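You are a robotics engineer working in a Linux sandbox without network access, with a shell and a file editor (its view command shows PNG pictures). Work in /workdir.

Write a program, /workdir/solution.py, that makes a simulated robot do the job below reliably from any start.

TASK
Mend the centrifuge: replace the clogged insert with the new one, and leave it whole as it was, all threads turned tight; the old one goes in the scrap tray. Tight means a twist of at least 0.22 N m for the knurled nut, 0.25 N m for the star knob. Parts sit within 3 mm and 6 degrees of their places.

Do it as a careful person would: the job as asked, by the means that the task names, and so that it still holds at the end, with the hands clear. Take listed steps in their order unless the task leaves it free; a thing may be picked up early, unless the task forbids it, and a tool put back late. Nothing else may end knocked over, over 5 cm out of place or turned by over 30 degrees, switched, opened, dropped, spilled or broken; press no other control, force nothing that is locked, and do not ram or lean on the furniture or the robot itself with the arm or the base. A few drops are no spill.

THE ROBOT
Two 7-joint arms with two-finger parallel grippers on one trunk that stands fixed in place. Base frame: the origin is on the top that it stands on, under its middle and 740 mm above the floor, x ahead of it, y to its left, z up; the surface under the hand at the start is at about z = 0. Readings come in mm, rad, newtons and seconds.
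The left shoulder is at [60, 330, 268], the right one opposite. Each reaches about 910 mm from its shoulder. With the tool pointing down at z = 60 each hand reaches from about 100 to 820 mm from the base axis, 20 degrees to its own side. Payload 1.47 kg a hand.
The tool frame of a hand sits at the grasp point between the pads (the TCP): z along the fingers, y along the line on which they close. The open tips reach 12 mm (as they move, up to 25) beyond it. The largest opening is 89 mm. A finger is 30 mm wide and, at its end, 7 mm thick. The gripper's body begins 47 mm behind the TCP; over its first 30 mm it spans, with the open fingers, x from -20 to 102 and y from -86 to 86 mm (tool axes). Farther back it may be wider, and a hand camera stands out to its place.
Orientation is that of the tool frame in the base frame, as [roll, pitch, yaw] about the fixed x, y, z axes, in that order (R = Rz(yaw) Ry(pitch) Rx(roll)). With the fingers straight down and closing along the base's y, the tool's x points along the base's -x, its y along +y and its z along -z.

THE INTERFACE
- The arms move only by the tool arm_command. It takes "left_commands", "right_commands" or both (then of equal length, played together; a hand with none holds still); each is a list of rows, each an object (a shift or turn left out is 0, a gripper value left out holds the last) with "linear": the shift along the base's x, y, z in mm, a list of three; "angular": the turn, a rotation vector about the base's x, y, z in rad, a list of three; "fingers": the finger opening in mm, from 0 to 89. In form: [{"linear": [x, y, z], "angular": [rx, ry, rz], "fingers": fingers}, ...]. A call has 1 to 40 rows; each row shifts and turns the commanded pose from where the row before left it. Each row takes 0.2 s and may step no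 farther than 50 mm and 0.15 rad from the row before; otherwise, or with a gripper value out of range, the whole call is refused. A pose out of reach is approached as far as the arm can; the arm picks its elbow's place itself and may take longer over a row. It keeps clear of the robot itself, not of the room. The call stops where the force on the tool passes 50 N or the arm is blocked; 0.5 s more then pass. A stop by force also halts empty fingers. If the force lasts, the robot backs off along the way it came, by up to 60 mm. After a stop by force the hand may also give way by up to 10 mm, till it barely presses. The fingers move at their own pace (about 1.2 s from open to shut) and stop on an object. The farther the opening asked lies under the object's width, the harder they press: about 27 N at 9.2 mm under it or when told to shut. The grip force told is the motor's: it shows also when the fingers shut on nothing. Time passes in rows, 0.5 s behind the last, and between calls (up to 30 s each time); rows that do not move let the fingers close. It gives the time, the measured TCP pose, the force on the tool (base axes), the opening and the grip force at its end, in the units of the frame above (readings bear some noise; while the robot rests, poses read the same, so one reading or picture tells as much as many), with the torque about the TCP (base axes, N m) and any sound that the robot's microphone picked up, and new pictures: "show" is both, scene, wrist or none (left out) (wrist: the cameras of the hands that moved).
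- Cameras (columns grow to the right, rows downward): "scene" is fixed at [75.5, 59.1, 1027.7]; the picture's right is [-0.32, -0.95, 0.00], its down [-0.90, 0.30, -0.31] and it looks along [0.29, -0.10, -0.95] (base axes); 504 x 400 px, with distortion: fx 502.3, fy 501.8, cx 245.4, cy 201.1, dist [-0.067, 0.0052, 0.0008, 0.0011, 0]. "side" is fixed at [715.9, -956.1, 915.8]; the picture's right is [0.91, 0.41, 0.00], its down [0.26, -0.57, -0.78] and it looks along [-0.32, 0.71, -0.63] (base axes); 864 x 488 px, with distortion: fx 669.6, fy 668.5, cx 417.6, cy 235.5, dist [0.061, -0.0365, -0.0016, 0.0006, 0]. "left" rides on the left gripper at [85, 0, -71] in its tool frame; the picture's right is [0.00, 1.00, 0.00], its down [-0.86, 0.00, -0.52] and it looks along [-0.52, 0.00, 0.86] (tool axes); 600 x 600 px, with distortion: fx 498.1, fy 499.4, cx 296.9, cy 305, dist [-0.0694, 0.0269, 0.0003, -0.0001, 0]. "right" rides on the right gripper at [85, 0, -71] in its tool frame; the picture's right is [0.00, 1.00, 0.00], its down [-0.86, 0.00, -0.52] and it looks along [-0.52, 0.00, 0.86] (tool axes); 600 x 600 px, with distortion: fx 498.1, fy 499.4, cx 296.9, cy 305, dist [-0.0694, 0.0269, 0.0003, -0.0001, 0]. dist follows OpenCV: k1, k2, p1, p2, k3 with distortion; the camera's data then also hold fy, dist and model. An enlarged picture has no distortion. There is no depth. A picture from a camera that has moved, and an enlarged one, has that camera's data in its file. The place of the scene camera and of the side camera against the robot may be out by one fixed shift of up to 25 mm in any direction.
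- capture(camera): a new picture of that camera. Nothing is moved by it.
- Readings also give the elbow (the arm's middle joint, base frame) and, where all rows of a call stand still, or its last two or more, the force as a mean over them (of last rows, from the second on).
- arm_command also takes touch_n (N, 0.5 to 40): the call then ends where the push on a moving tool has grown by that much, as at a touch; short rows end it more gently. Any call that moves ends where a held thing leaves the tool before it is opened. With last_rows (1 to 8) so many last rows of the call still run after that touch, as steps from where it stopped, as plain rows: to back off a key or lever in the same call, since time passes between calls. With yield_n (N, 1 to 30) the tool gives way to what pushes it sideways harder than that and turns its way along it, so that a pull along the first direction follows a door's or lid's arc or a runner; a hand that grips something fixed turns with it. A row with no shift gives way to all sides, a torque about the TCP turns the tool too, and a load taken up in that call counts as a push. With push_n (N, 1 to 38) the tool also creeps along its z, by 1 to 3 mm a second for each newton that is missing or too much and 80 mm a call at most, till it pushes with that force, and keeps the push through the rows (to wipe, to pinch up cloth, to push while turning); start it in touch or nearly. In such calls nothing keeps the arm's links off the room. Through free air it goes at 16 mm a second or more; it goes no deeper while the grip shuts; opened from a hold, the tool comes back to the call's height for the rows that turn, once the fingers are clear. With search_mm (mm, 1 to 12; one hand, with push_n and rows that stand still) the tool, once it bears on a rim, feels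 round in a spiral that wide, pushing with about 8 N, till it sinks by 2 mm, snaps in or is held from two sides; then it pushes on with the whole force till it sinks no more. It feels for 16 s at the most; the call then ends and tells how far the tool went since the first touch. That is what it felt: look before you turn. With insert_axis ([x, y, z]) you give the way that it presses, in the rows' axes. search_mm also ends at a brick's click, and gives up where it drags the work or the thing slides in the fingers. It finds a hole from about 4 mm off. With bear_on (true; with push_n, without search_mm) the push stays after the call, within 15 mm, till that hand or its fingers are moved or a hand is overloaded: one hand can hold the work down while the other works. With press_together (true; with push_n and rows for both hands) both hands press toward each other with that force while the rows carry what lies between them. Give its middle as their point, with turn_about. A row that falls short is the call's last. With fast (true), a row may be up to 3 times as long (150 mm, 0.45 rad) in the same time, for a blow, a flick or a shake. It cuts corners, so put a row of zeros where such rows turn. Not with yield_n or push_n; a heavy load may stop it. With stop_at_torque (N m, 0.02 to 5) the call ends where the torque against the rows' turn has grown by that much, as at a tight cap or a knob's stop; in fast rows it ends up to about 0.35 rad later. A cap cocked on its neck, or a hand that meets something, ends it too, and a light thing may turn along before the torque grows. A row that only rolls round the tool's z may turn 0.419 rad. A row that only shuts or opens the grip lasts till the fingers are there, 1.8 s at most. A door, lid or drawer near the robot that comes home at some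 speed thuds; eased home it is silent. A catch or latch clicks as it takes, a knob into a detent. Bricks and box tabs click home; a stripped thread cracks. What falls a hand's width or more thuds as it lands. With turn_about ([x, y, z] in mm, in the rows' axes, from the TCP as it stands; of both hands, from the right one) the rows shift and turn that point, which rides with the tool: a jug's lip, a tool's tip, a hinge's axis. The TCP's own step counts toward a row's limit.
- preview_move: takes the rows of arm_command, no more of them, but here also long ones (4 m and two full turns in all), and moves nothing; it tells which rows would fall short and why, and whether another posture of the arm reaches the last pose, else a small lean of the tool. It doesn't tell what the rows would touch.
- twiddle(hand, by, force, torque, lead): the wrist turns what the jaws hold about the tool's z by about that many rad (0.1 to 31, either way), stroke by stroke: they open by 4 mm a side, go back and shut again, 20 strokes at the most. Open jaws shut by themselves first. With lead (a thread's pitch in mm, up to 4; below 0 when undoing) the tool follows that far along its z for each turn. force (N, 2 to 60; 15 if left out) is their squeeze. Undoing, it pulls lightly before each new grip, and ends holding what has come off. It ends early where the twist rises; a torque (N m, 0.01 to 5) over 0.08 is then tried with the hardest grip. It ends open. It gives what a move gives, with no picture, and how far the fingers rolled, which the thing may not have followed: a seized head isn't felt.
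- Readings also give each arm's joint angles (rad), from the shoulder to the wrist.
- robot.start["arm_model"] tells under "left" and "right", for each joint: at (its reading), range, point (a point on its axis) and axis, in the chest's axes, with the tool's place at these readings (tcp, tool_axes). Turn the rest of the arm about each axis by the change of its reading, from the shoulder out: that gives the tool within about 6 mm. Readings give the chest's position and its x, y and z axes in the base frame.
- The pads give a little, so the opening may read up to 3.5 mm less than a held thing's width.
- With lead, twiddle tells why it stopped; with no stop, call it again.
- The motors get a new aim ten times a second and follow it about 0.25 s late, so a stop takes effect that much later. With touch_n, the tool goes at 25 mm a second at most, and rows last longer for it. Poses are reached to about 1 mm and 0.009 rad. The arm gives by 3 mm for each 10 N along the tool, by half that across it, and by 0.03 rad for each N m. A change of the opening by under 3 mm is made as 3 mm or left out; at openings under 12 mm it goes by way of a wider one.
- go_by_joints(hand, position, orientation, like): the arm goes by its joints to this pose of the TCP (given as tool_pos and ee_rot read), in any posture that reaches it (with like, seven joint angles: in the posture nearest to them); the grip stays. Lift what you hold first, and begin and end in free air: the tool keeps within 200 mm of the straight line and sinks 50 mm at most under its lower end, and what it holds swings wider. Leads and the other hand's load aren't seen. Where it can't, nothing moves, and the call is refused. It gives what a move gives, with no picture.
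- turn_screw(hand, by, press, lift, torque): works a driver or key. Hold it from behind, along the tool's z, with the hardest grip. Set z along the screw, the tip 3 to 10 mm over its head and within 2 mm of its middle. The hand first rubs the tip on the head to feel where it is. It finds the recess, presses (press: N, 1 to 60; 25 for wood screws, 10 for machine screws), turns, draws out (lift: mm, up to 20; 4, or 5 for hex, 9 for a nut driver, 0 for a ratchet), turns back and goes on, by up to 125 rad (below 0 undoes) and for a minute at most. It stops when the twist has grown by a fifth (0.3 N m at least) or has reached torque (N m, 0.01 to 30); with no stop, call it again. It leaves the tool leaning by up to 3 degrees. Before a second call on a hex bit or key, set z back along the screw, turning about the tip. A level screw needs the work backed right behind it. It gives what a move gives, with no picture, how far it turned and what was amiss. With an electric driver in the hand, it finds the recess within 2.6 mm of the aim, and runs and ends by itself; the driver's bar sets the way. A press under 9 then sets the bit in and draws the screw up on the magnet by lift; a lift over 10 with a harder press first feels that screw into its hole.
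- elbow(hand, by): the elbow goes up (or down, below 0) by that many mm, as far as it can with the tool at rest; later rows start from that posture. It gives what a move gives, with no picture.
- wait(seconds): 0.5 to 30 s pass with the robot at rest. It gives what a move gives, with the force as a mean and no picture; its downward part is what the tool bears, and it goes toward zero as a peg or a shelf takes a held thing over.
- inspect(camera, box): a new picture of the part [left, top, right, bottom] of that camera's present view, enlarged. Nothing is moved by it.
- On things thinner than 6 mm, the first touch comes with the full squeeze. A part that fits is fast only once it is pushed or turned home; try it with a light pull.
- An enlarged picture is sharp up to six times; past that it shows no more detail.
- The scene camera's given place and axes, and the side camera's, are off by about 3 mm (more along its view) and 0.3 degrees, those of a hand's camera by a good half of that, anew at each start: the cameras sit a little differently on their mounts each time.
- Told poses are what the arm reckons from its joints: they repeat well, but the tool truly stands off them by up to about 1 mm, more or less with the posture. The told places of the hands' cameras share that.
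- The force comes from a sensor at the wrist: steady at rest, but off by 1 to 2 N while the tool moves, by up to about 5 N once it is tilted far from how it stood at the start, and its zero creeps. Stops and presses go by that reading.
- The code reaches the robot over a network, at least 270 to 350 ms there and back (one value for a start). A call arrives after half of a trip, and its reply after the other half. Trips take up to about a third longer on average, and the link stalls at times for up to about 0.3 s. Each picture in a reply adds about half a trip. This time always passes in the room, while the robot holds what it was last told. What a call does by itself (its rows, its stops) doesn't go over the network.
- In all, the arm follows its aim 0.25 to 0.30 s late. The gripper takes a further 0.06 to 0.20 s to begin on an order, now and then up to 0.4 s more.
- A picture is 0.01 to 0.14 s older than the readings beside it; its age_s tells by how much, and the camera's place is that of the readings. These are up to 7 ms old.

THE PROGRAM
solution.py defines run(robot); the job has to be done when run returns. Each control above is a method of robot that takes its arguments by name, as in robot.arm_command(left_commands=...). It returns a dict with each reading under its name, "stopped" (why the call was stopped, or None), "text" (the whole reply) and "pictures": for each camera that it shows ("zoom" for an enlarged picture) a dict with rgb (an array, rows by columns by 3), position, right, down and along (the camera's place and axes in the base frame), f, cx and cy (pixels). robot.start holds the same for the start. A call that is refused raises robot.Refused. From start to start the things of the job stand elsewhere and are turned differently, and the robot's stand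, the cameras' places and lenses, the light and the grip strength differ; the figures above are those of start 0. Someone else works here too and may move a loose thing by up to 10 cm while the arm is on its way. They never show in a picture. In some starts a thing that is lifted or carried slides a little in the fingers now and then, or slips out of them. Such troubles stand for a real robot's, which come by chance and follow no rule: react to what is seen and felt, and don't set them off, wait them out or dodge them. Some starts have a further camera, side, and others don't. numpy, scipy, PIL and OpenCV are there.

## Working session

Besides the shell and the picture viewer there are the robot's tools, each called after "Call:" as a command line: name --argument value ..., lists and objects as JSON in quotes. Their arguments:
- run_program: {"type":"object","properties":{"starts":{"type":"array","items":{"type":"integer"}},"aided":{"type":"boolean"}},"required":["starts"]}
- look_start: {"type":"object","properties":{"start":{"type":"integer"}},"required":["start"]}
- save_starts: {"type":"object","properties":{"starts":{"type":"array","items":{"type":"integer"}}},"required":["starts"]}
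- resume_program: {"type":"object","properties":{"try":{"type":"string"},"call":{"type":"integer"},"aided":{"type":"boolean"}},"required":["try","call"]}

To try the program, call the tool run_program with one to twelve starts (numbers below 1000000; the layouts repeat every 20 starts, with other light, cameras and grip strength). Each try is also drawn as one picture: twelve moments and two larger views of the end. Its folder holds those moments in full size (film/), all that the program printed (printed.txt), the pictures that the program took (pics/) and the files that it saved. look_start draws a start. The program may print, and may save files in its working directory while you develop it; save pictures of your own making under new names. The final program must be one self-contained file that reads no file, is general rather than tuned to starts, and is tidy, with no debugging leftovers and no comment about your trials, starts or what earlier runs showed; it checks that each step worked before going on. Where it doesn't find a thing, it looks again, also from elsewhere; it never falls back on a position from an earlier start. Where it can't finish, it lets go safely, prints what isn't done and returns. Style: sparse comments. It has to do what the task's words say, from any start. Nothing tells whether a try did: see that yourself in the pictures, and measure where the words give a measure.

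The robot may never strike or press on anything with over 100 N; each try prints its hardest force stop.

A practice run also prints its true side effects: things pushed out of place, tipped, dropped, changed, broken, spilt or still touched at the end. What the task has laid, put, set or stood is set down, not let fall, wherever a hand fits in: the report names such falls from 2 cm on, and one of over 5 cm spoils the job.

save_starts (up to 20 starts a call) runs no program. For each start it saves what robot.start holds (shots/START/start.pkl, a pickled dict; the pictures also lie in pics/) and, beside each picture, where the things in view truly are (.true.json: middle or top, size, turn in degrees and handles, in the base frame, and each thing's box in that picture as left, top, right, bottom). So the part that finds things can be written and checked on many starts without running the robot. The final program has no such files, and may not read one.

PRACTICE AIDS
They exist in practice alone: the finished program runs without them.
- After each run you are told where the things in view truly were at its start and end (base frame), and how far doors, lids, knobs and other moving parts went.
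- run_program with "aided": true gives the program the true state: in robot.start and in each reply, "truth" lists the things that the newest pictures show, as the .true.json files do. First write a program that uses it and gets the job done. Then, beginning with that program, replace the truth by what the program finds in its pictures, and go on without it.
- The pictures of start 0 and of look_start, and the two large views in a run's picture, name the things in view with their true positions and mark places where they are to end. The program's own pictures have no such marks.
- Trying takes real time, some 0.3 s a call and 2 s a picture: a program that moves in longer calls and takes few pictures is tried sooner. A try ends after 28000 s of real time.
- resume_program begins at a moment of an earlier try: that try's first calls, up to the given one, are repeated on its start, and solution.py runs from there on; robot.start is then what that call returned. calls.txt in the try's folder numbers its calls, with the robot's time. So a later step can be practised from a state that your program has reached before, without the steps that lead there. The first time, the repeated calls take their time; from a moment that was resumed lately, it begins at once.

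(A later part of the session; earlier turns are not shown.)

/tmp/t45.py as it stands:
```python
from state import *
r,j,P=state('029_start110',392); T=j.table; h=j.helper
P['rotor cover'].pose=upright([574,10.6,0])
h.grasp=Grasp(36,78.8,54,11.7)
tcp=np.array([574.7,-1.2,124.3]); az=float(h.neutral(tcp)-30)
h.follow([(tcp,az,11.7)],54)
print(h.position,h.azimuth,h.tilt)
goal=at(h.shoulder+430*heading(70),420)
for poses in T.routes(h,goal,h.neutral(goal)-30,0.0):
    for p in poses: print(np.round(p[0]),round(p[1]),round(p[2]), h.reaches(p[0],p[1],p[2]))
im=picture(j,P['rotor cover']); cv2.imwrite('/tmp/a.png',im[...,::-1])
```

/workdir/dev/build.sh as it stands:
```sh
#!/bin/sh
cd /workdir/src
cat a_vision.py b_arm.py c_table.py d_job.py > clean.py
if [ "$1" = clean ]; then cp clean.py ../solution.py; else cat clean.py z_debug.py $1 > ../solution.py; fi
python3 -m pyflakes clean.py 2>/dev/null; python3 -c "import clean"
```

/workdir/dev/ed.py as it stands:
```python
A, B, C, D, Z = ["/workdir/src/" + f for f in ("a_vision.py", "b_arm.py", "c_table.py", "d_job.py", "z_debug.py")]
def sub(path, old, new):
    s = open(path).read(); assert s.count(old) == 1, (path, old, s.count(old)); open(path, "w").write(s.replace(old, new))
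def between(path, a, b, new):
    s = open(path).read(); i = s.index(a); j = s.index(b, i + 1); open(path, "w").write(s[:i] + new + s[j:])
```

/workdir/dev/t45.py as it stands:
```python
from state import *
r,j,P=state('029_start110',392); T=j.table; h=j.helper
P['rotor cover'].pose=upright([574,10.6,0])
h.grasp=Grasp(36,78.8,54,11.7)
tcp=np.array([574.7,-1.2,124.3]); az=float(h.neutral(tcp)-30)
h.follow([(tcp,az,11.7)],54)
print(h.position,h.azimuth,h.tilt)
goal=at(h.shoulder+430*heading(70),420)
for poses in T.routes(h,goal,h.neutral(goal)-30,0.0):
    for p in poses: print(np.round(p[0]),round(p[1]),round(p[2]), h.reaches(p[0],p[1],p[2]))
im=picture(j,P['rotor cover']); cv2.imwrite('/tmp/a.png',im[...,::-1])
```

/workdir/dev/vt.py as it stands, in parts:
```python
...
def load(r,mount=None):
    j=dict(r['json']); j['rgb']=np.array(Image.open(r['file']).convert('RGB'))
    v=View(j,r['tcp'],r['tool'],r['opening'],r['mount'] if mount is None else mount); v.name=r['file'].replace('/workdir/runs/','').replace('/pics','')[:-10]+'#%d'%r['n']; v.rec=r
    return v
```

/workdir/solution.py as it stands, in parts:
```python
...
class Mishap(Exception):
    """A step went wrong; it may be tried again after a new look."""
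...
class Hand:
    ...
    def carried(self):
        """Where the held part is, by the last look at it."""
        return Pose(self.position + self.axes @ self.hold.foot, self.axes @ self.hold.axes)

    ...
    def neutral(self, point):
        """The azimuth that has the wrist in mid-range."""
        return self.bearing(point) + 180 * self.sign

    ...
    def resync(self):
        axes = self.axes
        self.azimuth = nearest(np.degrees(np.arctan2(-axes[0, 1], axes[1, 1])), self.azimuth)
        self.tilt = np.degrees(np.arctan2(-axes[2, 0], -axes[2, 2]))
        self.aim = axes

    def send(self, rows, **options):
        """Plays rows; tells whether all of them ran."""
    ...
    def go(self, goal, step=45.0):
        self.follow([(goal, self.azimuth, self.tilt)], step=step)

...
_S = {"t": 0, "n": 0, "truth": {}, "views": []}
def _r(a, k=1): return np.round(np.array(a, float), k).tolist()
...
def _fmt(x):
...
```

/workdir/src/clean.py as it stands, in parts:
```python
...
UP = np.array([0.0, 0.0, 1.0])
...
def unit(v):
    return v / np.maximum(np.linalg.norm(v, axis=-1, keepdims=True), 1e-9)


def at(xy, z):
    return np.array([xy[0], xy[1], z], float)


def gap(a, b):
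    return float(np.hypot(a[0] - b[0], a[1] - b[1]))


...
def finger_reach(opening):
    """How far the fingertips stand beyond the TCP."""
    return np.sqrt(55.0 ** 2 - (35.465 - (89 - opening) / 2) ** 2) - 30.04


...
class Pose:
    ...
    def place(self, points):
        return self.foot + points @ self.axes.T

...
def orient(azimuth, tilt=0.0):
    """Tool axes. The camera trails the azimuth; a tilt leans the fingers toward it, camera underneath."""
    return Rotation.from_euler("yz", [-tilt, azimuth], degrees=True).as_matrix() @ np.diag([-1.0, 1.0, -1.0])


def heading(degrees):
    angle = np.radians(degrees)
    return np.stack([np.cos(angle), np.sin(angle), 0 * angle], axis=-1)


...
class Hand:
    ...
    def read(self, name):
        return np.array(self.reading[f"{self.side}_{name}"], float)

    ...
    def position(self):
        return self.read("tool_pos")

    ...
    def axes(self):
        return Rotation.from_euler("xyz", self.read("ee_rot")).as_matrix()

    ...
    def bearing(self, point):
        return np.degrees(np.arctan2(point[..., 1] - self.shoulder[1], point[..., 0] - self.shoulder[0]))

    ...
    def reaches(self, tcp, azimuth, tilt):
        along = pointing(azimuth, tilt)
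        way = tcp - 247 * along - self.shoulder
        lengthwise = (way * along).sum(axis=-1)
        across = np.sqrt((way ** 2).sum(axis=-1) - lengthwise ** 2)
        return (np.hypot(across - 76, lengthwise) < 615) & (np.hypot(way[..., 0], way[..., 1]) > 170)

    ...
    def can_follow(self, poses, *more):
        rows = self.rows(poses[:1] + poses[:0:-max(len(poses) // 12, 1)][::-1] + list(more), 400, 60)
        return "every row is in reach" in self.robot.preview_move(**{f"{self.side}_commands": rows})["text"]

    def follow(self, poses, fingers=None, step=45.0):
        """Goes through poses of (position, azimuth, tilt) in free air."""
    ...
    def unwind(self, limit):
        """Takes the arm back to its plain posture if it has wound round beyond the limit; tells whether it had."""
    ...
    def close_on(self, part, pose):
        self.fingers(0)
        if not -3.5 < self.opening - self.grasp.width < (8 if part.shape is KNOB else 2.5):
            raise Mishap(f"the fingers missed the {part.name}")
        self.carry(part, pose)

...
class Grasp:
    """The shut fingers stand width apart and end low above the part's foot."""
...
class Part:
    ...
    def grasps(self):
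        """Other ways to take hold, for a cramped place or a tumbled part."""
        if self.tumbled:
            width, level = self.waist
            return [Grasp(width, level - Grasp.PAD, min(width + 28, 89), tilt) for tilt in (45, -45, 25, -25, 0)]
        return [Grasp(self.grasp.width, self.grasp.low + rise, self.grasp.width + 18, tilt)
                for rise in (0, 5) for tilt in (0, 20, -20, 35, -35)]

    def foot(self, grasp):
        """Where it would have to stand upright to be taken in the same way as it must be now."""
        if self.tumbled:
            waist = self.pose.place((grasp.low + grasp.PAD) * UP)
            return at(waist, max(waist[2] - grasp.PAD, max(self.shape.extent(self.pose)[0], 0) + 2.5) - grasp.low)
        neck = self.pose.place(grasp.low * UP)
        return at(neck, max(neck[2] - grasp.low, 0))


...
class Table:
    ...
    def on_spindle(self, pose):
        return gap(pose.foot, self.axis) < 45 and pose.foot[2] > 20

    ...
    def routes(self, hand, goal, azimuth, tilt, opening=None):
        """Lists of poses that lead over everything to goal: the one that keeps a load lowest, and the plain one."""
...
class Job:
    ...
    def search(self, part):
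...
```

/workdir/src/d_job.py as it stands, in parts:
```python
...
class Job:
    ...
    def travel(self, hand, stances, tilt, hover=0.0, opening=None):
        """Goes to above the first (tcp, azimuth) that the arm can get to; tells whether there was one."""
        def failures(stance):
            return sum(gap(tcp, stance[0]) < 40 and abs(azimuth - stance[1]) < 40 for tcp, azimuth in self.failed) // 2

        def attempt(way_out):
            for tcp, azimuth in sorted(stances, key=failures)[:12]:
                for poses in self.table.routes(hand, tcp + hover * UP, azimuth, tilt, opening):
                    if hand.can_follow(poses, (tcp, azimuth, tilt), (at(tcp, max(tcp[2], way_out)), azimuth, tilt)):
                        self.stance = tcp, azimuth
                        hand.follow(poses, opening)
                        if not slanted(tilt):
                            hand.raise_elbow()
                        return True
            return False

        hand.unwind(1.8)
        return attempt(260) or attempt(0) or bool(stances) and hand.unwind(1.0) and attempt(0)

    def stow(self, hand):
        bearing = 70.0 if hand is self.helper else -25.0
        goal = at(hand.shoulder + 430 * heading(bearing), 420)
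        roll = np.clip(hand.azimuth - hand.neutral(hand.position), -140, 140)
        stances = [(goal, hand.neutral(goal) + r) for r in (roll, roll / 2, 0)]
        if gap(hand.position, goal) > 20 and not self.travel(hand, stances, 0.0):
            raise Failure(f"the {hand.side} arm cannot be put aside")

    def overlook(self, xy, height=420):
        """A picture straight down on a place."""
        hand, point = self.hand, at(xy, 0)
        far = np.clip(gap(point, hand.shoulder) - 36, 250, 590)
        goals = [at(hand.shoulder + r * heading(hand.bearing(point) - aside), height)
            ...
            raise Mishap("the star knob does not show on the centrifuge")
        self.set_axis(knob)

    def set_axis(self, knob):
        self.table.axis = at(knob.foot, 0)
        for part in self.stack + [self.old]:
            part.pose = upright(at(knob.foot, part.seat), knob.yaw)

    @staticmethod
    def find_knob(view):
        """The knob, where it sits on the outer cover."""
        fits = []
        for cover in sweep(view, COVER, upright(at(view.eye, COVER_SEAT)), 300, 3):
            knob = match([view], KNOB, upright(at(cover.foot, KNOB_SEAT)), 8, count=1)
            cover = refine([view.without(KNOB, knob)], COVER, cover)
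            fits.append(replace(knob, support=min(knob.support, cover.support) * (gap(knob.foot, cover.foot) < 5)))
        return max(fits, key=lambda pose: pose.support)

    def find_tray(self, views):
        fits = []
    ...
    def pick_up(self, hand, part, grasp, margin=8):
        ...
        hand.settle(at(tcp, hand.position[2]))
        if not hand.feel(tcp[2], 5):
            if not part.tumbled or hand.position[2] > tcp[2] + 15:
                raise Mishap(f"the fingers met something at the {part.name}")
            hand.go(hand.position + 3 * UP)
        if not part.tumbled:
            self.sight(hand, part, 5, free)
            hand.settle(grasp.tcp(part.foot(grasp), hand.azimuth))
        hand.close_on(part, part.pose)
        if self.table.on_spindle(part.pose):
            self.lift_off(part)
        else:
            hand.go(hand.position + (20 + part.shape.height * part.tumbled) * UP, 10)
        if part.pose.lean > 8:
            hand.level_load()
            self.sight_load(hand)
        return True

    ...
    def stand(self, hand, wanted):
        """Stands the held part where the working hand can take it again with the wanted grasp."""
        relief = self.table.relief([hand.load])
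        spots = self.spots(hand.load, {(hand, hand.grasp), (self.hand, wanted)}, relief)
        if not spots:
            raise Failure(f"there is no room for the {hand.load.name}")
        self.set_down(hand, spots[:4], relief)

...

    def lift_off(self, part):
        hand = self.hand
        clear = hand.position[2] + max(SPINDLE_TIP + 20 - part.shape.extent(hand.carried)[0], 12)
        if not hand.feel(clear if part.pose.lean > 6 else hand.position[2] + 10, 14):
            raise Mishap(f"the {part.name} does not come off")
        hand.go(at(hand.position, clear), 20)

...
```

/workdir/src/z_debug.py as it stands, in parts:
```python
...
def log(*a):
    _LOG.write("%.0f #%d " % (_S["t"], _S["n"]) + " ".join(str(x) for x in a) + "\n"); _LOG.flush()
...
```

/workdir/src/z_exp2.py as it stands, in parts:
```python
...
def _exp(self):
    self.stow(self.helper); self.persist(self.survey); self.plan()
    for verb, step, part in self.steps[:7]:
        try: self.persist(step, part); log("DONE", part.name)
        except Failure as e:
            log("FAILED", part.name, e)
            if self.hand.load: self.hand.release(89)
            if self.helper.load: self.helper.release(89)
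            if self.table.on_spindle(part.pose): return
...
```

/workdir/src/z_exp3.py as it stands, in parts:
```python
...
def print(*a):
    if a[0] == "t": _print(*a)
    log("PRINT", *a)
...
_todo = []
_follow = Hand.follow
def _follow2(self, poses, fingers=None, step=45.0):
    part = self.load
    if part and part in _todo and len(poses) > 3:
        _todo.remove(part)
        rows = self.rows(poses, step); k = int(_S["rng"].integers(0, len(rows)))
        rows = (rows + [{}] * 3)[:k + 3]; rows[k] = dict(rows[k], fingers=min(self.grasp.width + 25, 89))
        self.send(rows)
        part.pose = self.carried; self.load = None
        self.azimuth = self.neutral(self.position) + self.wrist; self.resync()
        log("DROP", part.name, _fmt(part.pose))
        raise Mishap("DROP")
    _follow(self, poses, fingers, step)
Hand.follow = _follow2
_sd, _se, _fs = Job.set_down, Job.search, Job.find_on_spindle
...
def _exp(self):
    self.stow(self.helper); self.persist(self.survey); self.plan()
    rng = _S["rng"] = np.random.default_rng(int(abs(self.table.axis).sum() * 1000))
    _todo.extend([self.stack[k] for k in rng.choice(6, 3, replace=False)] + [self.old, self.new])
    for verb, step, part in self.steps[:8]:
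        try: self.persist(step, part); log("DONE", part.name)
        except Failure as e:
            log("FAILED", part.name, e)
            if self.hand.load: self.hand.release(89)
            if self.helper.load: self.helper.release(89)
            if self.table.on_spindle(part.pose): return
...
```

View /tmp/a.png

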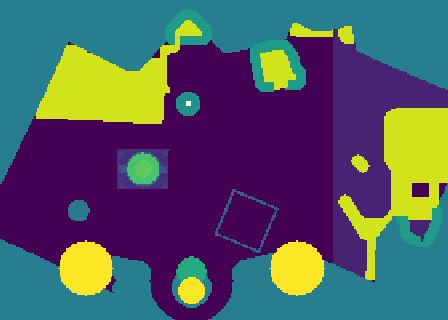

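```bash
cd /workdir/dev; cp -r ../src old/src_029; cat > x1.py <<'E'
from ed import *
sub(D,'''        hand.unwind(1.8)
        return attempt(260) or attempt(0) or bool(stances) and hand.unwind(1.0) and attempt(0)
''','''        hand.unwind(1.8)
        if attempt(260) or attempt(0):
            return True
        return bool(stances) and (hand.unwind(1.0) or self.draw_in(hand)) and attempt(0)

    def draw_in(self, hand):
        """Brings a stretched arm in, where it can rise higher; tells whether it did."""
        for aside in (0, -40, 40, -70, 70) if gap(hand.position, hand.shoulder) > 520 else ():
            goal = hand.position - 150 * heading(hand.bearing(hand.position) + aside)
            for poses in self.table.routes(hand, goal, hand.azimuth, hand.tilt):
                if hand.can_follow(poses):
                    hand.follow(poses)
                    return True
        return False
''')
sub(D,'''    def lift_off(self, part):
        hand = self.hand
        clear =''','''    @staticmethod
    def lift_off(hand):
        part = hand.load
        clear =''')
s=open(D).read()
s=s.replace('''        if self.table.on_spindle(part.pose):
            self.lift_off(part)''','''        if self.table.on_spindle(part.pose):
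            self.lift_off(hand)''')
s=s.replace('''            hand.close_on(part, part.pose)
        self.lift_off(part)''','''            hand.close_on(part, part.pose)
        self.lift_off(hand)''')
s=s.replace('''        self.lift_off(part)
        self.stand(self.hand, part.grasp)''','''        self.lift_off(self.hand)
        self.stand(self.hand, part.grasp)''')
s=s.replace('''            self.lift_off(part)
            self.stand(hand, part.grasp)''','''            self.lift_off(hand)
            self.stand(hand, part.grasp)''')
open(D,'w').write(s)
sub(C,'''        return [Grasp(self.grasp.width, self.grasp.low + rise, self.grasp.width + 18, tilt)
                for rise in (0, 5) for tilt in (0, 20, -20, 35, -35)]
''','''        width, low = self.grasp.width, self.grasp.low
        tilts = sorted((0, 20, -20, 35, -35), key=lambda tilt: abs(abs(tilt) - self.pose.lean))
        return [Grasp(width, level, width + 18, tilt)
                for level in (low, low + 5) if level < self.shape.height - 4 for tilt in tilts]
''')
sub(C,'''        neck = self.pose.place(grasp.low * UP)
        return at(neck, max(neck[2] - grasp.low, 0))
''','''        lean, top = self.pose.lean, self.pose.axes[:, 2]
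        if lean < 10:
            neck = self.pose.place(grasp.low * UP)
            return at(neck, max(neck[2] - grasp.low, 0))
        ahead, tilt = -unit(at(top, 0)), abs(grasp.tilt)
        own, plain = [replace(grasp, tilt=t).tcp(np.zeros(3), 0) for t in (tilt - lean, tilt)]
        foot = self.pose.foot + own[0] * unit(ahead - (ahead @ top) * top) + own[2] * top - plain[0] * ahead
        return at(foot, max(foot[2] - plain[2], 1.5 - grasp.low))
''')
E
python3 x1.py; grep -n "lift_off" ../src/d_job.py; ./build.sh
cat >> t45.py <<'E'
def preview(**k):
    p=h.position.copy(); ok=True
    for row in list(k.values())[0]:
        p=p+row['linear']; ok&=bool(h.reaches(p,h.azimuth,0.0))
    return {'text':'every row is in reach' if ok else 'no'}
r.preview_move=preview
f=h.follow
def fol(poses,*a,**k):
    print('follow',[np.round(p[0]).tolist() for p in poses[::3]]); f(poses,*a,**k)
h.follow=fol
j.stow(h); print(h.position)
# pads on a leaning part, in its own frame
for name in ('rotor cover','knurled nut','outer cover','separator cone','thrust collar'):
  p=P[name]
  for lean in (9,12,22,33,44):
    p.pose=Pose(np.array([400,0,110.]),Rotation.from_euler('yz',[lean,40],degrees=True).as_matrix())
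    out=[]
    for g in p.grasps()[:5]:
        az=40+180*(g.tilt>=0); tcp=g.tcp(p.foot(g),az); R=orient(az,g.tilt)
        c=p.pose.own(tcp+np.array([[x,0,finger_reach(g.width)] for x in (-15,15)])@R.T)
        out.append((g.tilt,c[:,[0,2]].round(1).tolist()))
    print(name,lean,out[0],out[-1])
E
python3 t45.py | tail -32
```

```text
361:            self.lift_off(hand)
417:        self.lift_off(hand)
420:    def lift_off(hand):
488:        self.lift_off(self.hand)
612:            self.lift_off(hand)
[294. 714. 392.] 209 1 True
[265. 723. 402.] 212 1 True
[236. 730. 411.] 216 0 True
[207. 734. 420.] 220 0 True
follow [[575.0, -1.0, 284.0], [533.0, 26.0, 328.0], [470.0, 66.0, 331.0]]
follow [[449.0, 80.0, 332.0], [486.0, 160.0, 340.0], [507.0, 247.0, 350.0], [512.0, 335.0, 360.0], [498.0, 423.0, 370.0], [468.0, 507.0, 380.0], [422.0, 582.0, 390.0], [361.0, 647.0, 400.0], [288.0, 699.0, 410.0], [207.0, 734.0, 420.0]]
[207.06866163 734.06782694 420.        ]
rotor cover 9 (0, [[-14.8, 76.5], [14.8, 81.1]]) (-35, [[3.3, 79.3], [-23.7, 92.5]])
rotor cover 12 (20, [[-17.4, 83.0], [12.3, 78.8]]) (-35, [[7.3, 78.8], [-20.3, 90.5]])
rotor cover 22 (20, [[-14.3, 78.8], [15.6, 79.8]]) (0, [[-7.7, 78.8], [20.1, 90.0]])
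rotor cover 33 (35, [[-15.6, 79.8], [14.3, 78.8]]) (0, [[-4.0, 78.8], [21.2, 95.1]])
rotor cover 44 (35, [[-12.0, 78.8], [17.6, 83.5]]) (0, [[-0.3, 78.8], [21.2, 99.6]])
knurled nut 9 (0, [[-14.8, 0.5], [14.8, 5.1]]) (-35, [[3.3, 3.3], [-23.7, 16.5]])
knurled nut 12 (20, [[-17.4, 7.0], [12.3, 2.8]]) (-35, [[7.3, 2.8], [-20.3, 14.5]])
knurled nut 22 (20, [[-14.3, 2.8], [15.6, 3.8]]) (0, [[-7.7, 2.8], [20.1, 14.0]])
knurled nut 33 (35, [[-15.6, 3.8], [14.3, 2.8]]) (0, [[-4.0, 2.8], [21.2, 19.1]])
knurled nut 44 (35, [[-12.0, 2.8], [17.6, 7.5]]) (0, [[-0.3, 2.8], [21.2, 23.6]])
outer cover 9 (0, [[-14.8, 127.1], [14.8, 131.7]]) (-35, [[3.3, 129.9], [-23.7, 143.1]])
outer cover 12 (20, [[-17.4, 133.6], [12.3, 129.4]]) (-35, [[7.3, 129.4], [-20.3, 141.1]])
outer cover 22 (20, [[-14.3, 129.4], [15.6, 130.4]]) (0, [[-7.7, 129.4], [20.1, 140.6]])
outer cover 33 (35, [[-15.6, 130.4], [14.3, 129.4]]) (0, [[-4.0, 129.4], [21.2, 145.7]])
outer cover 44 (35, [[-12.0, 129.4], [17.6, 134.1]]) (0, [[-0.3, 129.4], [21.2, 150.2]])
separator cone 9 (0, [[-14.8, 10.1], [14.8, 14.7]]) (-35, [[3.3, 12.9], [-23.7, 26.1]])
separator cone 12 (20, [[-17.4, 16.6], [12.3, 12.4]]) (-35, [[7.3, 12.4], [-20.3, 24.1]])
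separator cone 22 (20, [[-14.3, 12.4], [15.6, 13.4]]) (0, [[-7.7, 12.4], [20.1, 23.6]])
separator cone 33 (35, [[-15.6, 13.4], [14.3, 12.4]]) (0, [[-4.0, 12.4], [21.2, 28.7]])
separator cone 44 (35, [[-12.0, 12.4], [17.6, 17.1]]) (0, [[-0.3, 12.4], [21.2, 33.2]])
thrust collar 9 (0, [[-14.8, -0.5], [14.8, 4.1]]) (-35, [[3.3, 2.3], [-23.7, 15.5]])
thrust collar 12 (20, [[-17.4, 6.0], [12.3, 1.8]]) (-35, [[7.3, 1.8], [-20.3, 13.5]])
thrust collar 22 (20, [[-14.3, 1.8], [15.6, 2.8]]) (0, [[-7.7, 1.8], [20.1, 13.0]])
thrust collar 33 (35, [[-15.6, 2.8], [14.3, 1.8]]) (0, [[-4.0, 1.8], [21.2, 18.1]])
thrust collar 44 (35, [[-12.0, 1.8], [17.6, 6.5]]) (0, [[-0.3, 1.8], [21.2, 22.6]])
```

```bash
cd /workdir/dev; python3 mock.py | grep "FAIL\|sum\|Error"; cat > t46.py <<'E'
import glob,re,numpy as np,pickle
rows=[]
for run in sorted(glob.glob('/workdir/runs/0*_start*')):
    n=int(run.split('/')[-1][:3])
    if n not in (19,21,23,26,29): continue
    try: L=open(run+'/log.txt').read().split('\n'); ax=pickle.load(open(run+'/dump.pkl','rb'))['axis']
    except Exception: continue
    for i,l in enumerate(L):
        if 'slipped' in l and 'slipped' not in L[i-1] and '! ' in l:
            k=i-1
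            while not re.search(r' [rl] send',L[k]): k-=1
            m=re.search(r' [rl] (\S+) \d+ (\[.*?\])',L[k]); p=np.array(eval(m.group(2)))
            res=[x for x in L[i:i+80] if '< examine' in x or '< find_on' in x]
            j=next((q for q in range(i+1,len(L)) if re.search(r'> (install|park|scrap|give_up)',L[q])),len(L))
            res=[re.search(r'P\(.*',x).group(0) for x in L[i:j] if '< examine' in x or '< find_on' in x]
            best=max(res,key=lambda s:float(s.split(' s')[-1][:-1])) if res else None
            print(run[-13:],l.split('the ')[1][:15].ljust(15),m.group(1)[5:].ljust(18),'r%4.0f z%4.0f'%(np.hypot(*(p-ax)[:2]),p[2]),best)
E
python3 t46.py
```

```text
sum 30.5 time 475 cpu 4 [0, 1, 2, 3, 4, 5, 6, 7, 8, 9, 10, 11, 12, 13, 14, 15, 16, 17, 18, 19]
s/019_start42 star knob slipp follow<travel      r 183 z  72 None
s/019_start42 separator cone  follow<go          r 188 z  60 None
s/019_start44 outer cover sli follow<go          r   1 z 309 P([367.59, 153.94, 53.33] y0 l0 s0.66)
s/019_start56 rotor cover sli follow<travel      r 276 z 261 None
s/021_start56 knurled nut sli follow<attempt     r 110 z 187 P([383.62, 48.32, 0.0] y-0 l0 s0.00)
s/021_start56 new insert slip follow<attempt     r 127 z  94 P([263.82, 259.62, 0.0] y0 l0 s0.00)
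s/021_start56 rotor cover sli follow<go          r 329 z 122 P([551.77, -111.51, 0.0] y-0 l0 s0.00)
s/021_start56 knurled nut sli follow<attempt     r 251 z 184 P([372.68, -69.74, 0.0] y149 l0 s0.00)
s/023_start60 separator cone  follow<attempt     r 428 z  85 P([346.52, -470.0, 0.0] y-89 l0 s0.00)
s/023_start63 star knob slipp follow<attempt     r 271 z 163 P([447.3, -79.14, 0.0] y-15 l0 s0.00)Traceback (most recent call last):
  File "/workdir/dev/t46.py", line 15, in <module>
    res=[re.search(r'P\(.*',x).group(0) for x in L[i:j] if '< examine' in x or '< find_on' in x]
         ^^^^^^^^^^^^^^^^^^^^^^^^^^^
AttributeError: 'NoneType' object has no attribute 'group'
```

```bash
cd /workdir/dev; sed -i "s/for x in L\[i:j\] if '< examine' in x or '< find_on' in x\]/for x in L[i:j] if ('< examine' in x or '< find_on' in x) and 'P(' in x]/; s/s.split(' s')\[-1\]\[:-1\]/s.split(' s')[-1].strip()[:-1]/" t46.py; python3 t46.py | tail -n +9
```

```text
s/023_start60 separator cone  follow<attempt     r 428 z  85 P([346.52, -470.0, 0.0] y-89 l0 s0.00)
s/023_start63 star knob slipp follow<attempt     r 271 z 163 P([447.3, -79.14, 0.0] y-15 l0 s0.00)
s/023_start67 thrust collar s follow<go          r   0 z 232 P([259.21, -466.25, 21.67] y-29 l84 s0.57)
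s/023_start70 knurled nut sli follow<attempt     r 143 z  72 P([239.7, 107.27, 0.0] y-0 l0 s0.00)
s/023_start77 separator cone  follow<attempt     r 317 z 103 P([476.13, -282.46, 23.59] y-180 l178 s0.91)
s/023_start77 new insert slip follow<attempt     r 288 z  76 P([449.1, -225.63, 0.0] y0 l0 s0.00)
s/026_start80 separator cone  follow<go          r 432 z  60 P([321.66, -473.0, 0.0] y-0 l0 s0.90)
s/026_start80 separator cone  follow<attempt     r 410 z  72 P([357.36, -460.39, 0.0] y-0 l0 s0.91)
s/026_start80 knurled nut sli follow<go          r 354 z  47 P([425.13, -398.28, 0.0] y76 l0 s0.92)
s/026_start84 outer cover sli follow<attempt     r 439 z 183 P([469.04, -255.07, 0.0] y0 l0 s0.93)
s/026_start88 outer cover sli follow<attempt     r 125 z 267 P([504.22, -188.76, 51.24] y116 l92 s0.89)
s/026_start88 knurled nut sli follow<go          r   1 z 174 P([370.03, -100.27, 129.92] y0 l0 s0.61)
s/026_start88 rotor cover sli feel<set_down      r 390 z 109 P([476.8, -473.96, 0.0] y0 l0 s0.76)
s/026_start88 new insert slip follow<attempt     r  99 z 228 P([234.71, 152.77, 0.0] y0 l0 s0.95)
s/026_start88 outer cover sli follow<attempt     r 132 z 223 P([502.11, -175.99, 0.0] y-0 l0 s0.91)
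s/026_start91 new insert slip follow<attempt     r 176 z  73 P([338.87, 108.12, 0.0] y0 l0 s0.97)
/029_start107 thrust collar s follow<attempt     r 131 z 110 P([426.85, -155.95, 1.06] y-0 l7 s0.90)
/029_start108 outer cover sli follow<attempt     r 206 z 183 P([520.83, -187.19, 0.0] y-0 l0 s0.90)
/029_start108 rotor cover sli follow<attempt     r 247 z 142 P([390.11, -307.89, 11.74] y-75 l22 s0.83)
/029_start108 separator cone  follow<attempt     r 136 z  72 P([223.02, -80.51, 0.0] y-106 l0 s0.93)
/029_start108 rotor cover sli follow<attempt     r 281 z 135 P([462.39, -431.34, 0.0] y0 l0 s0.79)
/029_start110 knurled nut sli feel<set_down      r 195 z  37 P([183.24, 131.69, 0.0] y151 l0 s0.99)
/029_start110 rotor cover sli follow<attempt     r   1 z 307 P([359.14, 165.91, 115.79] y-46 l36 s0.59)
/029_start111 thrust collar s follow<attempt     r 117 z 136 P([289.78, -40.69, 0.0] y0 l0 s0.98)
s/029_start94 star knob slipp follow<attempt     r 179 z  57 P([176.54, -106.48, 0.42] y32 l8 s0.83)
s/029_start94 rotor cover sli follow<attempt     r 285 z 178 P([534.21, -419.57, 83.06] y-180 l179 s0.88)
s/029_start98 new insert slip follow<attempt     r 117 z 125 P([328.33, -33.03, 0.0] y0 l0 s0.97)
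s/029_start98 knurled nut sli follow<attempt     r 138 z  78 P([318.89, -75.47, 0.0] y135 l0 s0.79)
s/029_start98 thrust collar s follow<attempt     r 182 z  47 P([328.53, -141.07, 0.0] y136 l0 s0.87)
s/029_start98 outer cover sli follow<attempt     r 188 z 173 P([496.89, -87.48, 0.0] y0 l0 s0.92)
s/029_start99 knurled nut sli follow<attempt     r 145 z  75 P([208.59, 8.79, 0.0] y0 l0 s0.94)
```

```bash
cd /workdir/src; python3 - <<'E'
s=open('z_exp3.py').read()
a=s.index('def _follow2'); b=s.index('Hand.follow = _follow2')
s=s[:a]+'''def _follow2(self, poses, fingers=None, step=45.0):
    part = self.load
    if part and part in _todo and len(poses) > 3 and gap(self.carried.foot, _S["job"].table.axis) < 20:
        _todo.remove(part); rng = _S["rng"]
        way = rng.uniform(5, 26) * heading(rng.uniform(0, 360))
        self.go(self.position + way)
        self.send([{"fingers": min(self.grasp.width + 25, 89)}, {}, {}])
        part.pose = self.carried; self.load = None
        self.azimuth = self.neutral(self.position) + self.wrist; self.resync()
        log("DROP", part.name, _fmt(part.pose), _r(way))
        raise Mishap("DROP")
    _follow(self, poses, fingers, step)
'''+s[b:]
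s=s.replace('[self.stack[k] for k in rng.choice(6, 3, replace=False)] + [self.old, self.new]','[self.stack[k] for k in (1, 4, 5)] + [self.stack[rng.choice([0, 2, 3])], self.old]').replace('self.steps[:8]','self.steps[:7]')
open('z_exp4.py','w').write(s)
E
cd ../dev; ./build.sh z_exp4.py; tail -32 ../solution.py
```

```text
    if part and part in _todo and len(poses) > 3 and gap(self.carried.foot, _S["job"].table.axis) < 20:
        _todo.remove(part); rng = _S["rng"]
        way = rng.uniform(5, 26) * heading(rng.uniform(0, 360))
        self.go(self.position + way)
        self.send([{"fingers": min(self.grasp.width + 25, 89)}, {}, {}])
        part.pose = self.carried; self.load = None
        self.azimuth = self.neutral(self.position) + self.wrist; self.resync()
        log("DROP", part.name, _fmt(part.pose), _r(way))
        raise Mishap("DROP")
    _follow(self, poses, fingers, step)
Hand.follow = _follow2
_sd, _se, _fs = Job.set_down, Job.search, Job.find_on_spindle
def _set_down(self, hand, spots, relief):
    part = hand.load
    _sd(self, hand, spots, relief); _tell("put", part)
def _search(self, part):
    _se(self, part); _tell("found", part)
def _find(self, part):
    out = _fs(self, part); _tell("spindle", replace(part, pose=out)); return out
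Job.set_down, Job.search, Job.find_on_spindle = _set_down, _search, _find
def _exp(self):
    self.stow(self.helper); self.persist(self.survey); self.plan()
    rng = _S["rng"] = np.random.default_rng(int(abs(self.table.axis).sum() * 1000))
    _todo.extend([self.stack[k] for k in (1, 4, 5)] + [self.stack[rng.choice([0, 2, 3])], self.old])
    for verb, step, part in self.steps[:7]:
        try: self.persist(step, part); log("DONE", part.name)
        except Failure as e:
            log("FAILED", part.name, e)
            if self.hand.load: self.hand.release(89)
            if self.helper.load: self.helper.release(89)
            if self.table.on_spindle(part.pose): return
Job.run = _exp
```

Call:
run_program --starts '[0,1,2,3,4,5,6,7,8,9,10,11]' --aided true

```text
start 0: the program ran to its end; ended at 1857 s after 976 calls; force stops 0; side effects: spin insert old was dropped, not set down; spin knob was dropped, not set down; spin rotor was dropped, not set down; spin cover was dropped, not set down; picture: runs/030_start0/film.png
truly, at the start (base frame, mm): new insert middle [356.0, 94.0, 27.0], turned 122.0 degrees; outer cover middle [370.0, -50.0, 99.0], turned -90.0 degrees; star knob middle [370.0, -50.0, 180.0], turned -90.0 degrees; scrap tray top [283.0, -279.0, 4.0], turned -51.0 degrees; leaflet middle [618.0, 104.0, 133.0], turned -73.0 degrees; scrap tray middle [283.0, -279.0, 15.0], turned -51.0 degrees
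truly, at the end (base frame, mm): new insert middle [431.0, 312.0, 27.0], turned 75.0 degrees; rotor cover middle [500.0, -224.0, 42.0], turned -174.0 degrees; thrust collar middle [200.0, -75.0, 6.0], turned -71.0 degrees; outer cover middle [495.0, -375.0, 71.0], turned -129.0 degrees; knurled nut middle [200.0, 75.0, 7.0], turned 100.0 degrees; star knob middle [29.0, 182.0, 11.0], turned -174.0 degrees; clogged insert middle [447.0, 255.0, 32.0], turned 16.0 degrees; scrap tray top [283.0, -279.0, 4.0], turned -51.0 degrees
t 1855.8

start 1: the program ran to its end; ended at 866 s after 407 calls; force stops 0; side effects: spin knob was dropped, not set down; spin rotor was dropped, not set down; spin cover was dropped, not set down; spin insert old was dropped, not set down; picture: runs/030_start1/film.png
truly, at the start (base frame, mm): new insert middle [207.0, 212.0, 27.0], turned -10.0 degrees; outer cover middle [370.0, 50.0, 99.0], turned -90.0 degrees; star knob middle [370.0, 50.0, 180.0], turned -90.0 degrees; scrap tray top [391.0, -257.0, 4.0], turned -90.0 degrees; leaflet middle [562.0, 333.0, 133.0], turned -81.0 degrees; scrap tray middle [391.0, -257.0, 15.0], turned -90.0 degrees
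truly, at the end (base frame, mm): new insert middle [207.0, 212.0, 27.0], turned -10.0 degrees; separator cone middle [572.0, 1.0, 11.0], turned 34.0 degrees; rotor cover middle [550.0, -225.0, 42.0], turned -108.0 degrees; thrust collar middle [175.0, 76.0, 6.0], turned -67.0 degrees; outer cover middle [657.0, -117.0, 71.0], turned 35.0 degrees; knurled nut middle [400.0, -99.0, 7.0], turned -165.0 degrees; star knob middle [223.0, -124.0, 11.0], turned -54.0 degrees; clogged insert middle [390.0, -268.0, 31.0], turned -91.0 degrees; scrap tray top [391.0, -267.0, 4.0], turned -86.0 degrees; scrap tray middle [391.0, -267.0, 15.0], turned -86.0 degrees
t 865.2

start 2: the program ran to its end; ended at 1856 s after 931 calls; force stops 0; side effects: spin insert old was dropped, not set down; spin sleeve was dropped, not set down; spin cover was dropped, not set down; spin rotor was dropped, not set down; picture: runs/030_start2/film.png
truly, at the start (base frame, mm): new insert middle [216.0, 128.0, 27.0], turned -12.0 degrees; outer cover middle [320.0, 100.0, 99.0], turned -90.0 degrees; star knob middle [320.0, 100.0, 180.0], turned -90.0 degrees; scrap tray top [166.0, -114.0, 4.0], turned -94.0 degrees
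truly, at the end (base frame, mm): new insert middle [214.0, 131.0, 27.0], turned -15.0 degrees; separator cone middle [500.0, -49.0, 11.0], turned 175.0 degrees; rotor cover middle [324.0, -249.0, 42.0], turned -120.0 degrees; thrust collar middle [251.0, -190.0, 6.0], turned 27.0 degrees; outer cover middle [402.0, -350.0, 71.0], turned 6.0 degrees; knurled nut middle [176.0, 51.0, 7.0], turned 114.0 degrees; star knob middle [474.0, -223.0, 11.0], turned -16.0 degrees; clogged insert middle [360.0, 495.0, 32.0], turned 26.0 degrees; scrap tray top [166.0, -114.0, 4.0], turned -94.0 degrees; scrap tray middle [166.0, -114.0, 15.0], turned -94.0 degrees; rotor liner box middle [610.0, -320.0, 35.0], turned -76.0 degrees
t 1854.0

start 3: the program ran to its end; ended at 1659 s after 921 calls; force stops 0; side effects: spin insert old was dropped, not set down; picture: runs/030_start3/film.png
truly, at the start (base frame, mm): new insert middle [325.0, 173.0, 27.0], turned -113.0 degrees; outer cover middle [220.0, 100.0, 99.0], turned -90.0 degrees; star knob middle [220.0, 100.0, 180.0], turned -90.0 degrees; scrap tray top [170.0, -140.0, 4.0], turned -105.0 degrees; leaflet middle [504.0, 252.0, 133.0], turned -93.0 degrees; scrap tray middle [170.0, -140.0, 15.0], turned -105.0 degrees
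truly, at the end (base frame, mm): new insert middle [334.0, 200.0, 27.0], turned -100.0 degrees; separator cone middle [376.0, 227.0, 17.0], turned -64.0 degrees; rotor cover middle [458.0, -203.0, 42.0], turned -115.0 degrees; thrust collar middle [311.0, -116.0, 6.0], turned 147.0 degrees; outer cover middle [575.0, -149.0, 71.0], turned 77.0 degrees; knurled nut middle [374.0, -24.0, 7.0], turned -176.0 degrees; star knob middle [500.0, -100.0, 11.0], turned -152.0 degrees; clogged insert middle [85.0, -46.0, 27.0], turned -166.0 degrees; scrap tray top [174.0, -147.0, 4.0], turned -105.0 degrees; scrap tray middle [174.0, -147.0, 15.0], turned -105.0 degrees
t 1658.7

start 4: the program ran to its end; ended at 920 s after 445 calls; force stops 0; side effects: none; picture: runs/030_start4/film.png
truly, at the start (base frame, mm): new insert middle [411.0, 277.0, 27.0], turned -63.0 degrees; outer cover middle [370.0, 150.0, 99.0], turned -90.0 degrees; star knob middle [370.0, 150.0, 180.0], turned -90.0 degrees; scrap tray top [193.0, -173.0, 4.0], turned -58.0 degrees; leaflet middle [610.0, 280.0, 133.0], turned -87.0 degrees
truly, at the end (base frame, mm): new insert middle [411.0, 277.0, 27.0], turned -63.0 degrees; separator cone middle [348.0, -98.0, 11.0], turned 125.0 degrees; rotor cover middle [550.0, -124.0, 42.0], turned -47.0 degrees; thrust collar middle [275.0, -1.0, 6.0], turned -61.0 degrees; outer cover middle [452.0, -300.0, 71.0], turned -36.0 degrees; knurled nut middle [450.0, -49.0, 7.0], turned -47.0 degrees; star knob middle [201.0, 74.0, 11.0], turned 161.0 degrees; clogged insert middle [193.0, -168.0, 31.0], turned 127.0 degrees; scrap tray top [193.0, -173.0, 4.0], turned -58.0 degrees; scrap tray middle [193.0, -173.0,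 15.0], turned -58.0 degrees
t 919.0

start 5: the program ran to its end; ended at 826 s after 401 calls; force stops 0; side effects: none; picture: runs/030_start5/film.png
truly, at the start (base frame, mm): new insert middle [344.0, 223.0, 27.0], turned -112.0 degrees; outer cover middle [370.0, 50.0, 99.0], turned -90.0 degrees; star knob middle [370.0, 50.0, 180.0], turned -90.0 degrees; scrap tray top [275.0, -177.0, 4.0], turned -63.0 degrees
truly, at the end (base frame, mm): new insert middle [344.0, 223.0, 27.0], turned -112.0 degrees; separator cone middle [151.0, 125.0, 11.0], turned -136.0 degrees; rotor cover middle [553.0, -24.0, 42.0], turned 20.0 degrees; thrust collar middle [225.0, 49.0, 6.0], turned -75.0 degrees; outer cover middle [430.0, -326.0, 71.0], turned -98.0 degrees; knurled nut middle [550.0, -199.0, 7.0], turned -119.0 degrees; star knob middle [451.0, -125.0, 11.0], turned -32.0 degrees; clogged insert middle [278.0, -176.0, 31.0], turned 122.0 degrees; scrap tray top [275.0, -177.0, 4.0], turned -63.0 degrees; scrap tray middle [275.0, -177.0, 15.0], turned -63.0 degrees
t 825.6

start 6: the program ran to its end; ended at 1076 s after 586 calls; force stops 0; side effects: spin nut on the floor; picture: runs/030_start6/film.png
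truly, at the start (base frame, mm): new insert middle [207.0, 267.0, 27.0], turned -109.0 degrees; outer cover middle [320.0, 100.0, 99.0], turned -90.0 degrees; star knob middle [320.0, 100.0, 180.0], turned -90.0 degrees; scrap tray top [317.0, -233.0, 4.0], turned -109.0 degrees; leaflet middle [582.0, 223.0, 133.0], turned -89.0 degrees; scrap tray middle [317.0, -233.0, 15.0], turned -109.0 degrees
truly, at the end (base frame, mm): new insert middle [167.0, 297.0, 27.0], turned -26.0 degrees; rotor cover middle [320.0, 101.0, 80.0], turned -90.0 degrees; thrust collar middle [176.0, 150.0, 6.0], turned 153.0 degrees; outer cover middle [541.0, -144.0, 71.0], turned -120.0 degrees; star knob middle [401.0, -75.0, 11.0], turned -53.0 degrees; scrap tray top [317.0, -233.0, 4.0], turned -109.0 degrees; fuse stand middle [255.0, -815.0, 8.0], turned -90.0 degrees
t 1075.3

start 7: the program ran to its end; ended at 766 s after 378 calls; force stops 0; side effects: none; picture: runs/030_start7/film.png
truly, at the start (base frame, mm): new insert middle [182.0, 80.0, 27.0], turned -126.0 degrees; outer cover middle [320.0, -50.0, 99.0], turned -90.0 degrees; star knob middle [320.0, -50.0, 180.0], turned -90.0 degrees; scrap tray top [225.0, -388.0, 4.0], turned -114.0 degrees; leaflet middle [531.0, 244.0, 133.0], turned -85.0 degrees
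truly, at the end (base frame, mm): new insert middle [182.0, 80.0, 27.0], turned -126.0 degrees; separator cone middle [15.0, -110.0, 11.0], turned 97.0 degrees; rotor cover middle [426.0, -399.0, 42.0], turned -34.0 degrees; thrust collar middle [424.0, -277.0, 6.0], turned 117.0 degrees; outer cover middle [175.0, -37.0, 71.0], turned -114.0 degrees; knurled nut middle [524.0, -225.0, 7.0], turned -37.0 degrees; star knob middle [325.0, -226.0, 11.0], turned 22.0 degrees; clogged insert middle [320.0, -50.0, 67.0], turned -90.0 degrees; scrap tray top [225.0, -388.0, 4.0], turned -114.0 degrees
t 766.0

start 8: the program ran to its end; ended at 773 s after 375 calls; force stops 0; side effects: none; picture: runs/030_start8/film.png
truly, at the start (base frame, mm): new insert middle [204.0, 110.0, 27.0], turned -2.0 degrees; outer cover middle [370.0, -100.0, 99.0], turned -90.0 degrees; star knob middle [370.0, -100.0, 180.0], turned -90.0 degrees; scrap tray top [218.0, -439.0, 4.0], turned -74.0 degrees; leaflet middle [568.0, 159.0, 133.0], turned -91.0 degrees
truly, at the end (base frame, mm): new insert middle [204.0, 110.0, 27.0], turned -2.0 degrees; separator cone middle [143.0, -61.0, 11.0], turned -78.0 degrees; rotor cover middle [451.0, -499.0, 42.0], turned 87.0 degrees; thrust collar middle [247.0, -10.0, 6.0], turned 178.0 degrees; outer cover middle [540.0, -229.0, 71.0], turned -19.0 degrees; knurled nut middle [451.0, -375.0, 7.0], turned -47.0 degrees; star knob middle [376.0, -274.0, 11.0], turned 10.0 degrees; clogged insert middle [220.0, -442.0, 31.0], turned -163.0 degrees; scrap tray top [218.0, -440.0, 4.0], turned -75.0 degrees; scrap tray middle [218.0, -440.0, 15.0], turned -75.0 degrees
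t 772.1

start 9: the program ran to its end; ended at 443 s after 229 calls; force stops 0; side effects: spin sleeve on the floor; picture: runs/030_start9/film.png
truly, at the start (base frame, mm): new insert middle [273.0, 214.0, 27.0], turned 60.0 degrees; outer cover middle [370.0, 0.0, 99.0], turned -90.0 degrees; star knob middle [370.0, 0.0, 180.0], turned -90.0 degrees; scrap tray top [314.0, -299.0, 4.0], turned -114.0 degrees
truly, at the end (base frame, mm): new insert middle [273.0, 214.0, 27.0], turned 60.0 degrees; rotor cover middle [370.0, 0.0, 80.0], turned -90.0 degrees; outer cover middle [522.0, -253.0, 71.0], turned -110.0 degrees; knurled nut middle [370.0, 0.0, 128.0], turned -90.0 degrees; star knob middle [527.0, -99.0, 11.0], turned 27.0 degrees; scrap tray top [314.0, -299.0, 4.0], turned -114.0 degrees
t 442.1

start 10: the program ran to its end; ended at 342 s after 148 calls; force stops 0; side effects: spin knob on the floor; picture: runs/030_start10/film.png
truly, at the start (base frame, mm): new insert middle [240.0, 353.0, 27.0], turned 111.0 degrees; outer cover middle [370.0, 150.0, 99.0], turned -90.0 degrees; star knob middle [370.0, 150.0, 180.0], turned -90.0 degrees; scrap tray top [206.0, -173.0, 4.0], turned -112.0 degrees; leaflet middle [615.0, 297.0, 133.0], turned -93.0 degrees
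truly, at the end (base frame, mm): new insert middle [240.0, 353.0, 27.0], turned 111.0 degrees; outer cover middle [370.0, 150.0, 99.0], turned -90.0 degrees; star knob middle [666.0, 1098.0, -729.0], turned 85.0 degrees; scrap tray top [206.0, -173.0, 4.0], turned -112.0 degrees
t 341.3

start 11: the program ran to its end; ended at 1047 s after 544 calls; force stops 0; side effects: spin nut on the floor; spin rotor is still touched; picture: runs/030_start11/film.png
truly, at the start (base frame, mm): new insert middle [305.0, 106.0, 27.0], turned 64.0 degrees; outer cover middle [370.0, -100.0, 99.0], turned -90.0 degrees; star knob middle [370.0, -100.0, 180.0], turned -90.0 degrees; scrap tray top [337.0, -378.0, 4.0], turned -67.0 degrees; leaflet middle [593.0, 212.0, 133.0], turned -79.0 degrees; scrap tray middle [337.0, -378.0, 15.0], turned -67.0 degrees
truly, at the end (base frame, mm): new insert middle [305.0, 106.0, 27.0], turned 64.0 degrees; rotor cover middle [370.0, -100.0, 80.0], turned -90.0 degrees; thrust collar middle [224.0, 0.0, 6.0], turned -63.0 degrees; outer cover middle [554.0, -350.0, 71.0], turned 172.0 degrees; star knob middle [525.0, -200.0, 11.0], turned 15.0 degrees; scrap tray top [337.0, -378.0, 4.0], turned -67.0 degrees; scrap tray middle [337.0, -378.0, 15.0], turned -67.0 degrees; leaflet middle [593.0, 212.0, 133.0], turned -79.0 degrees
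t 1046.8
```

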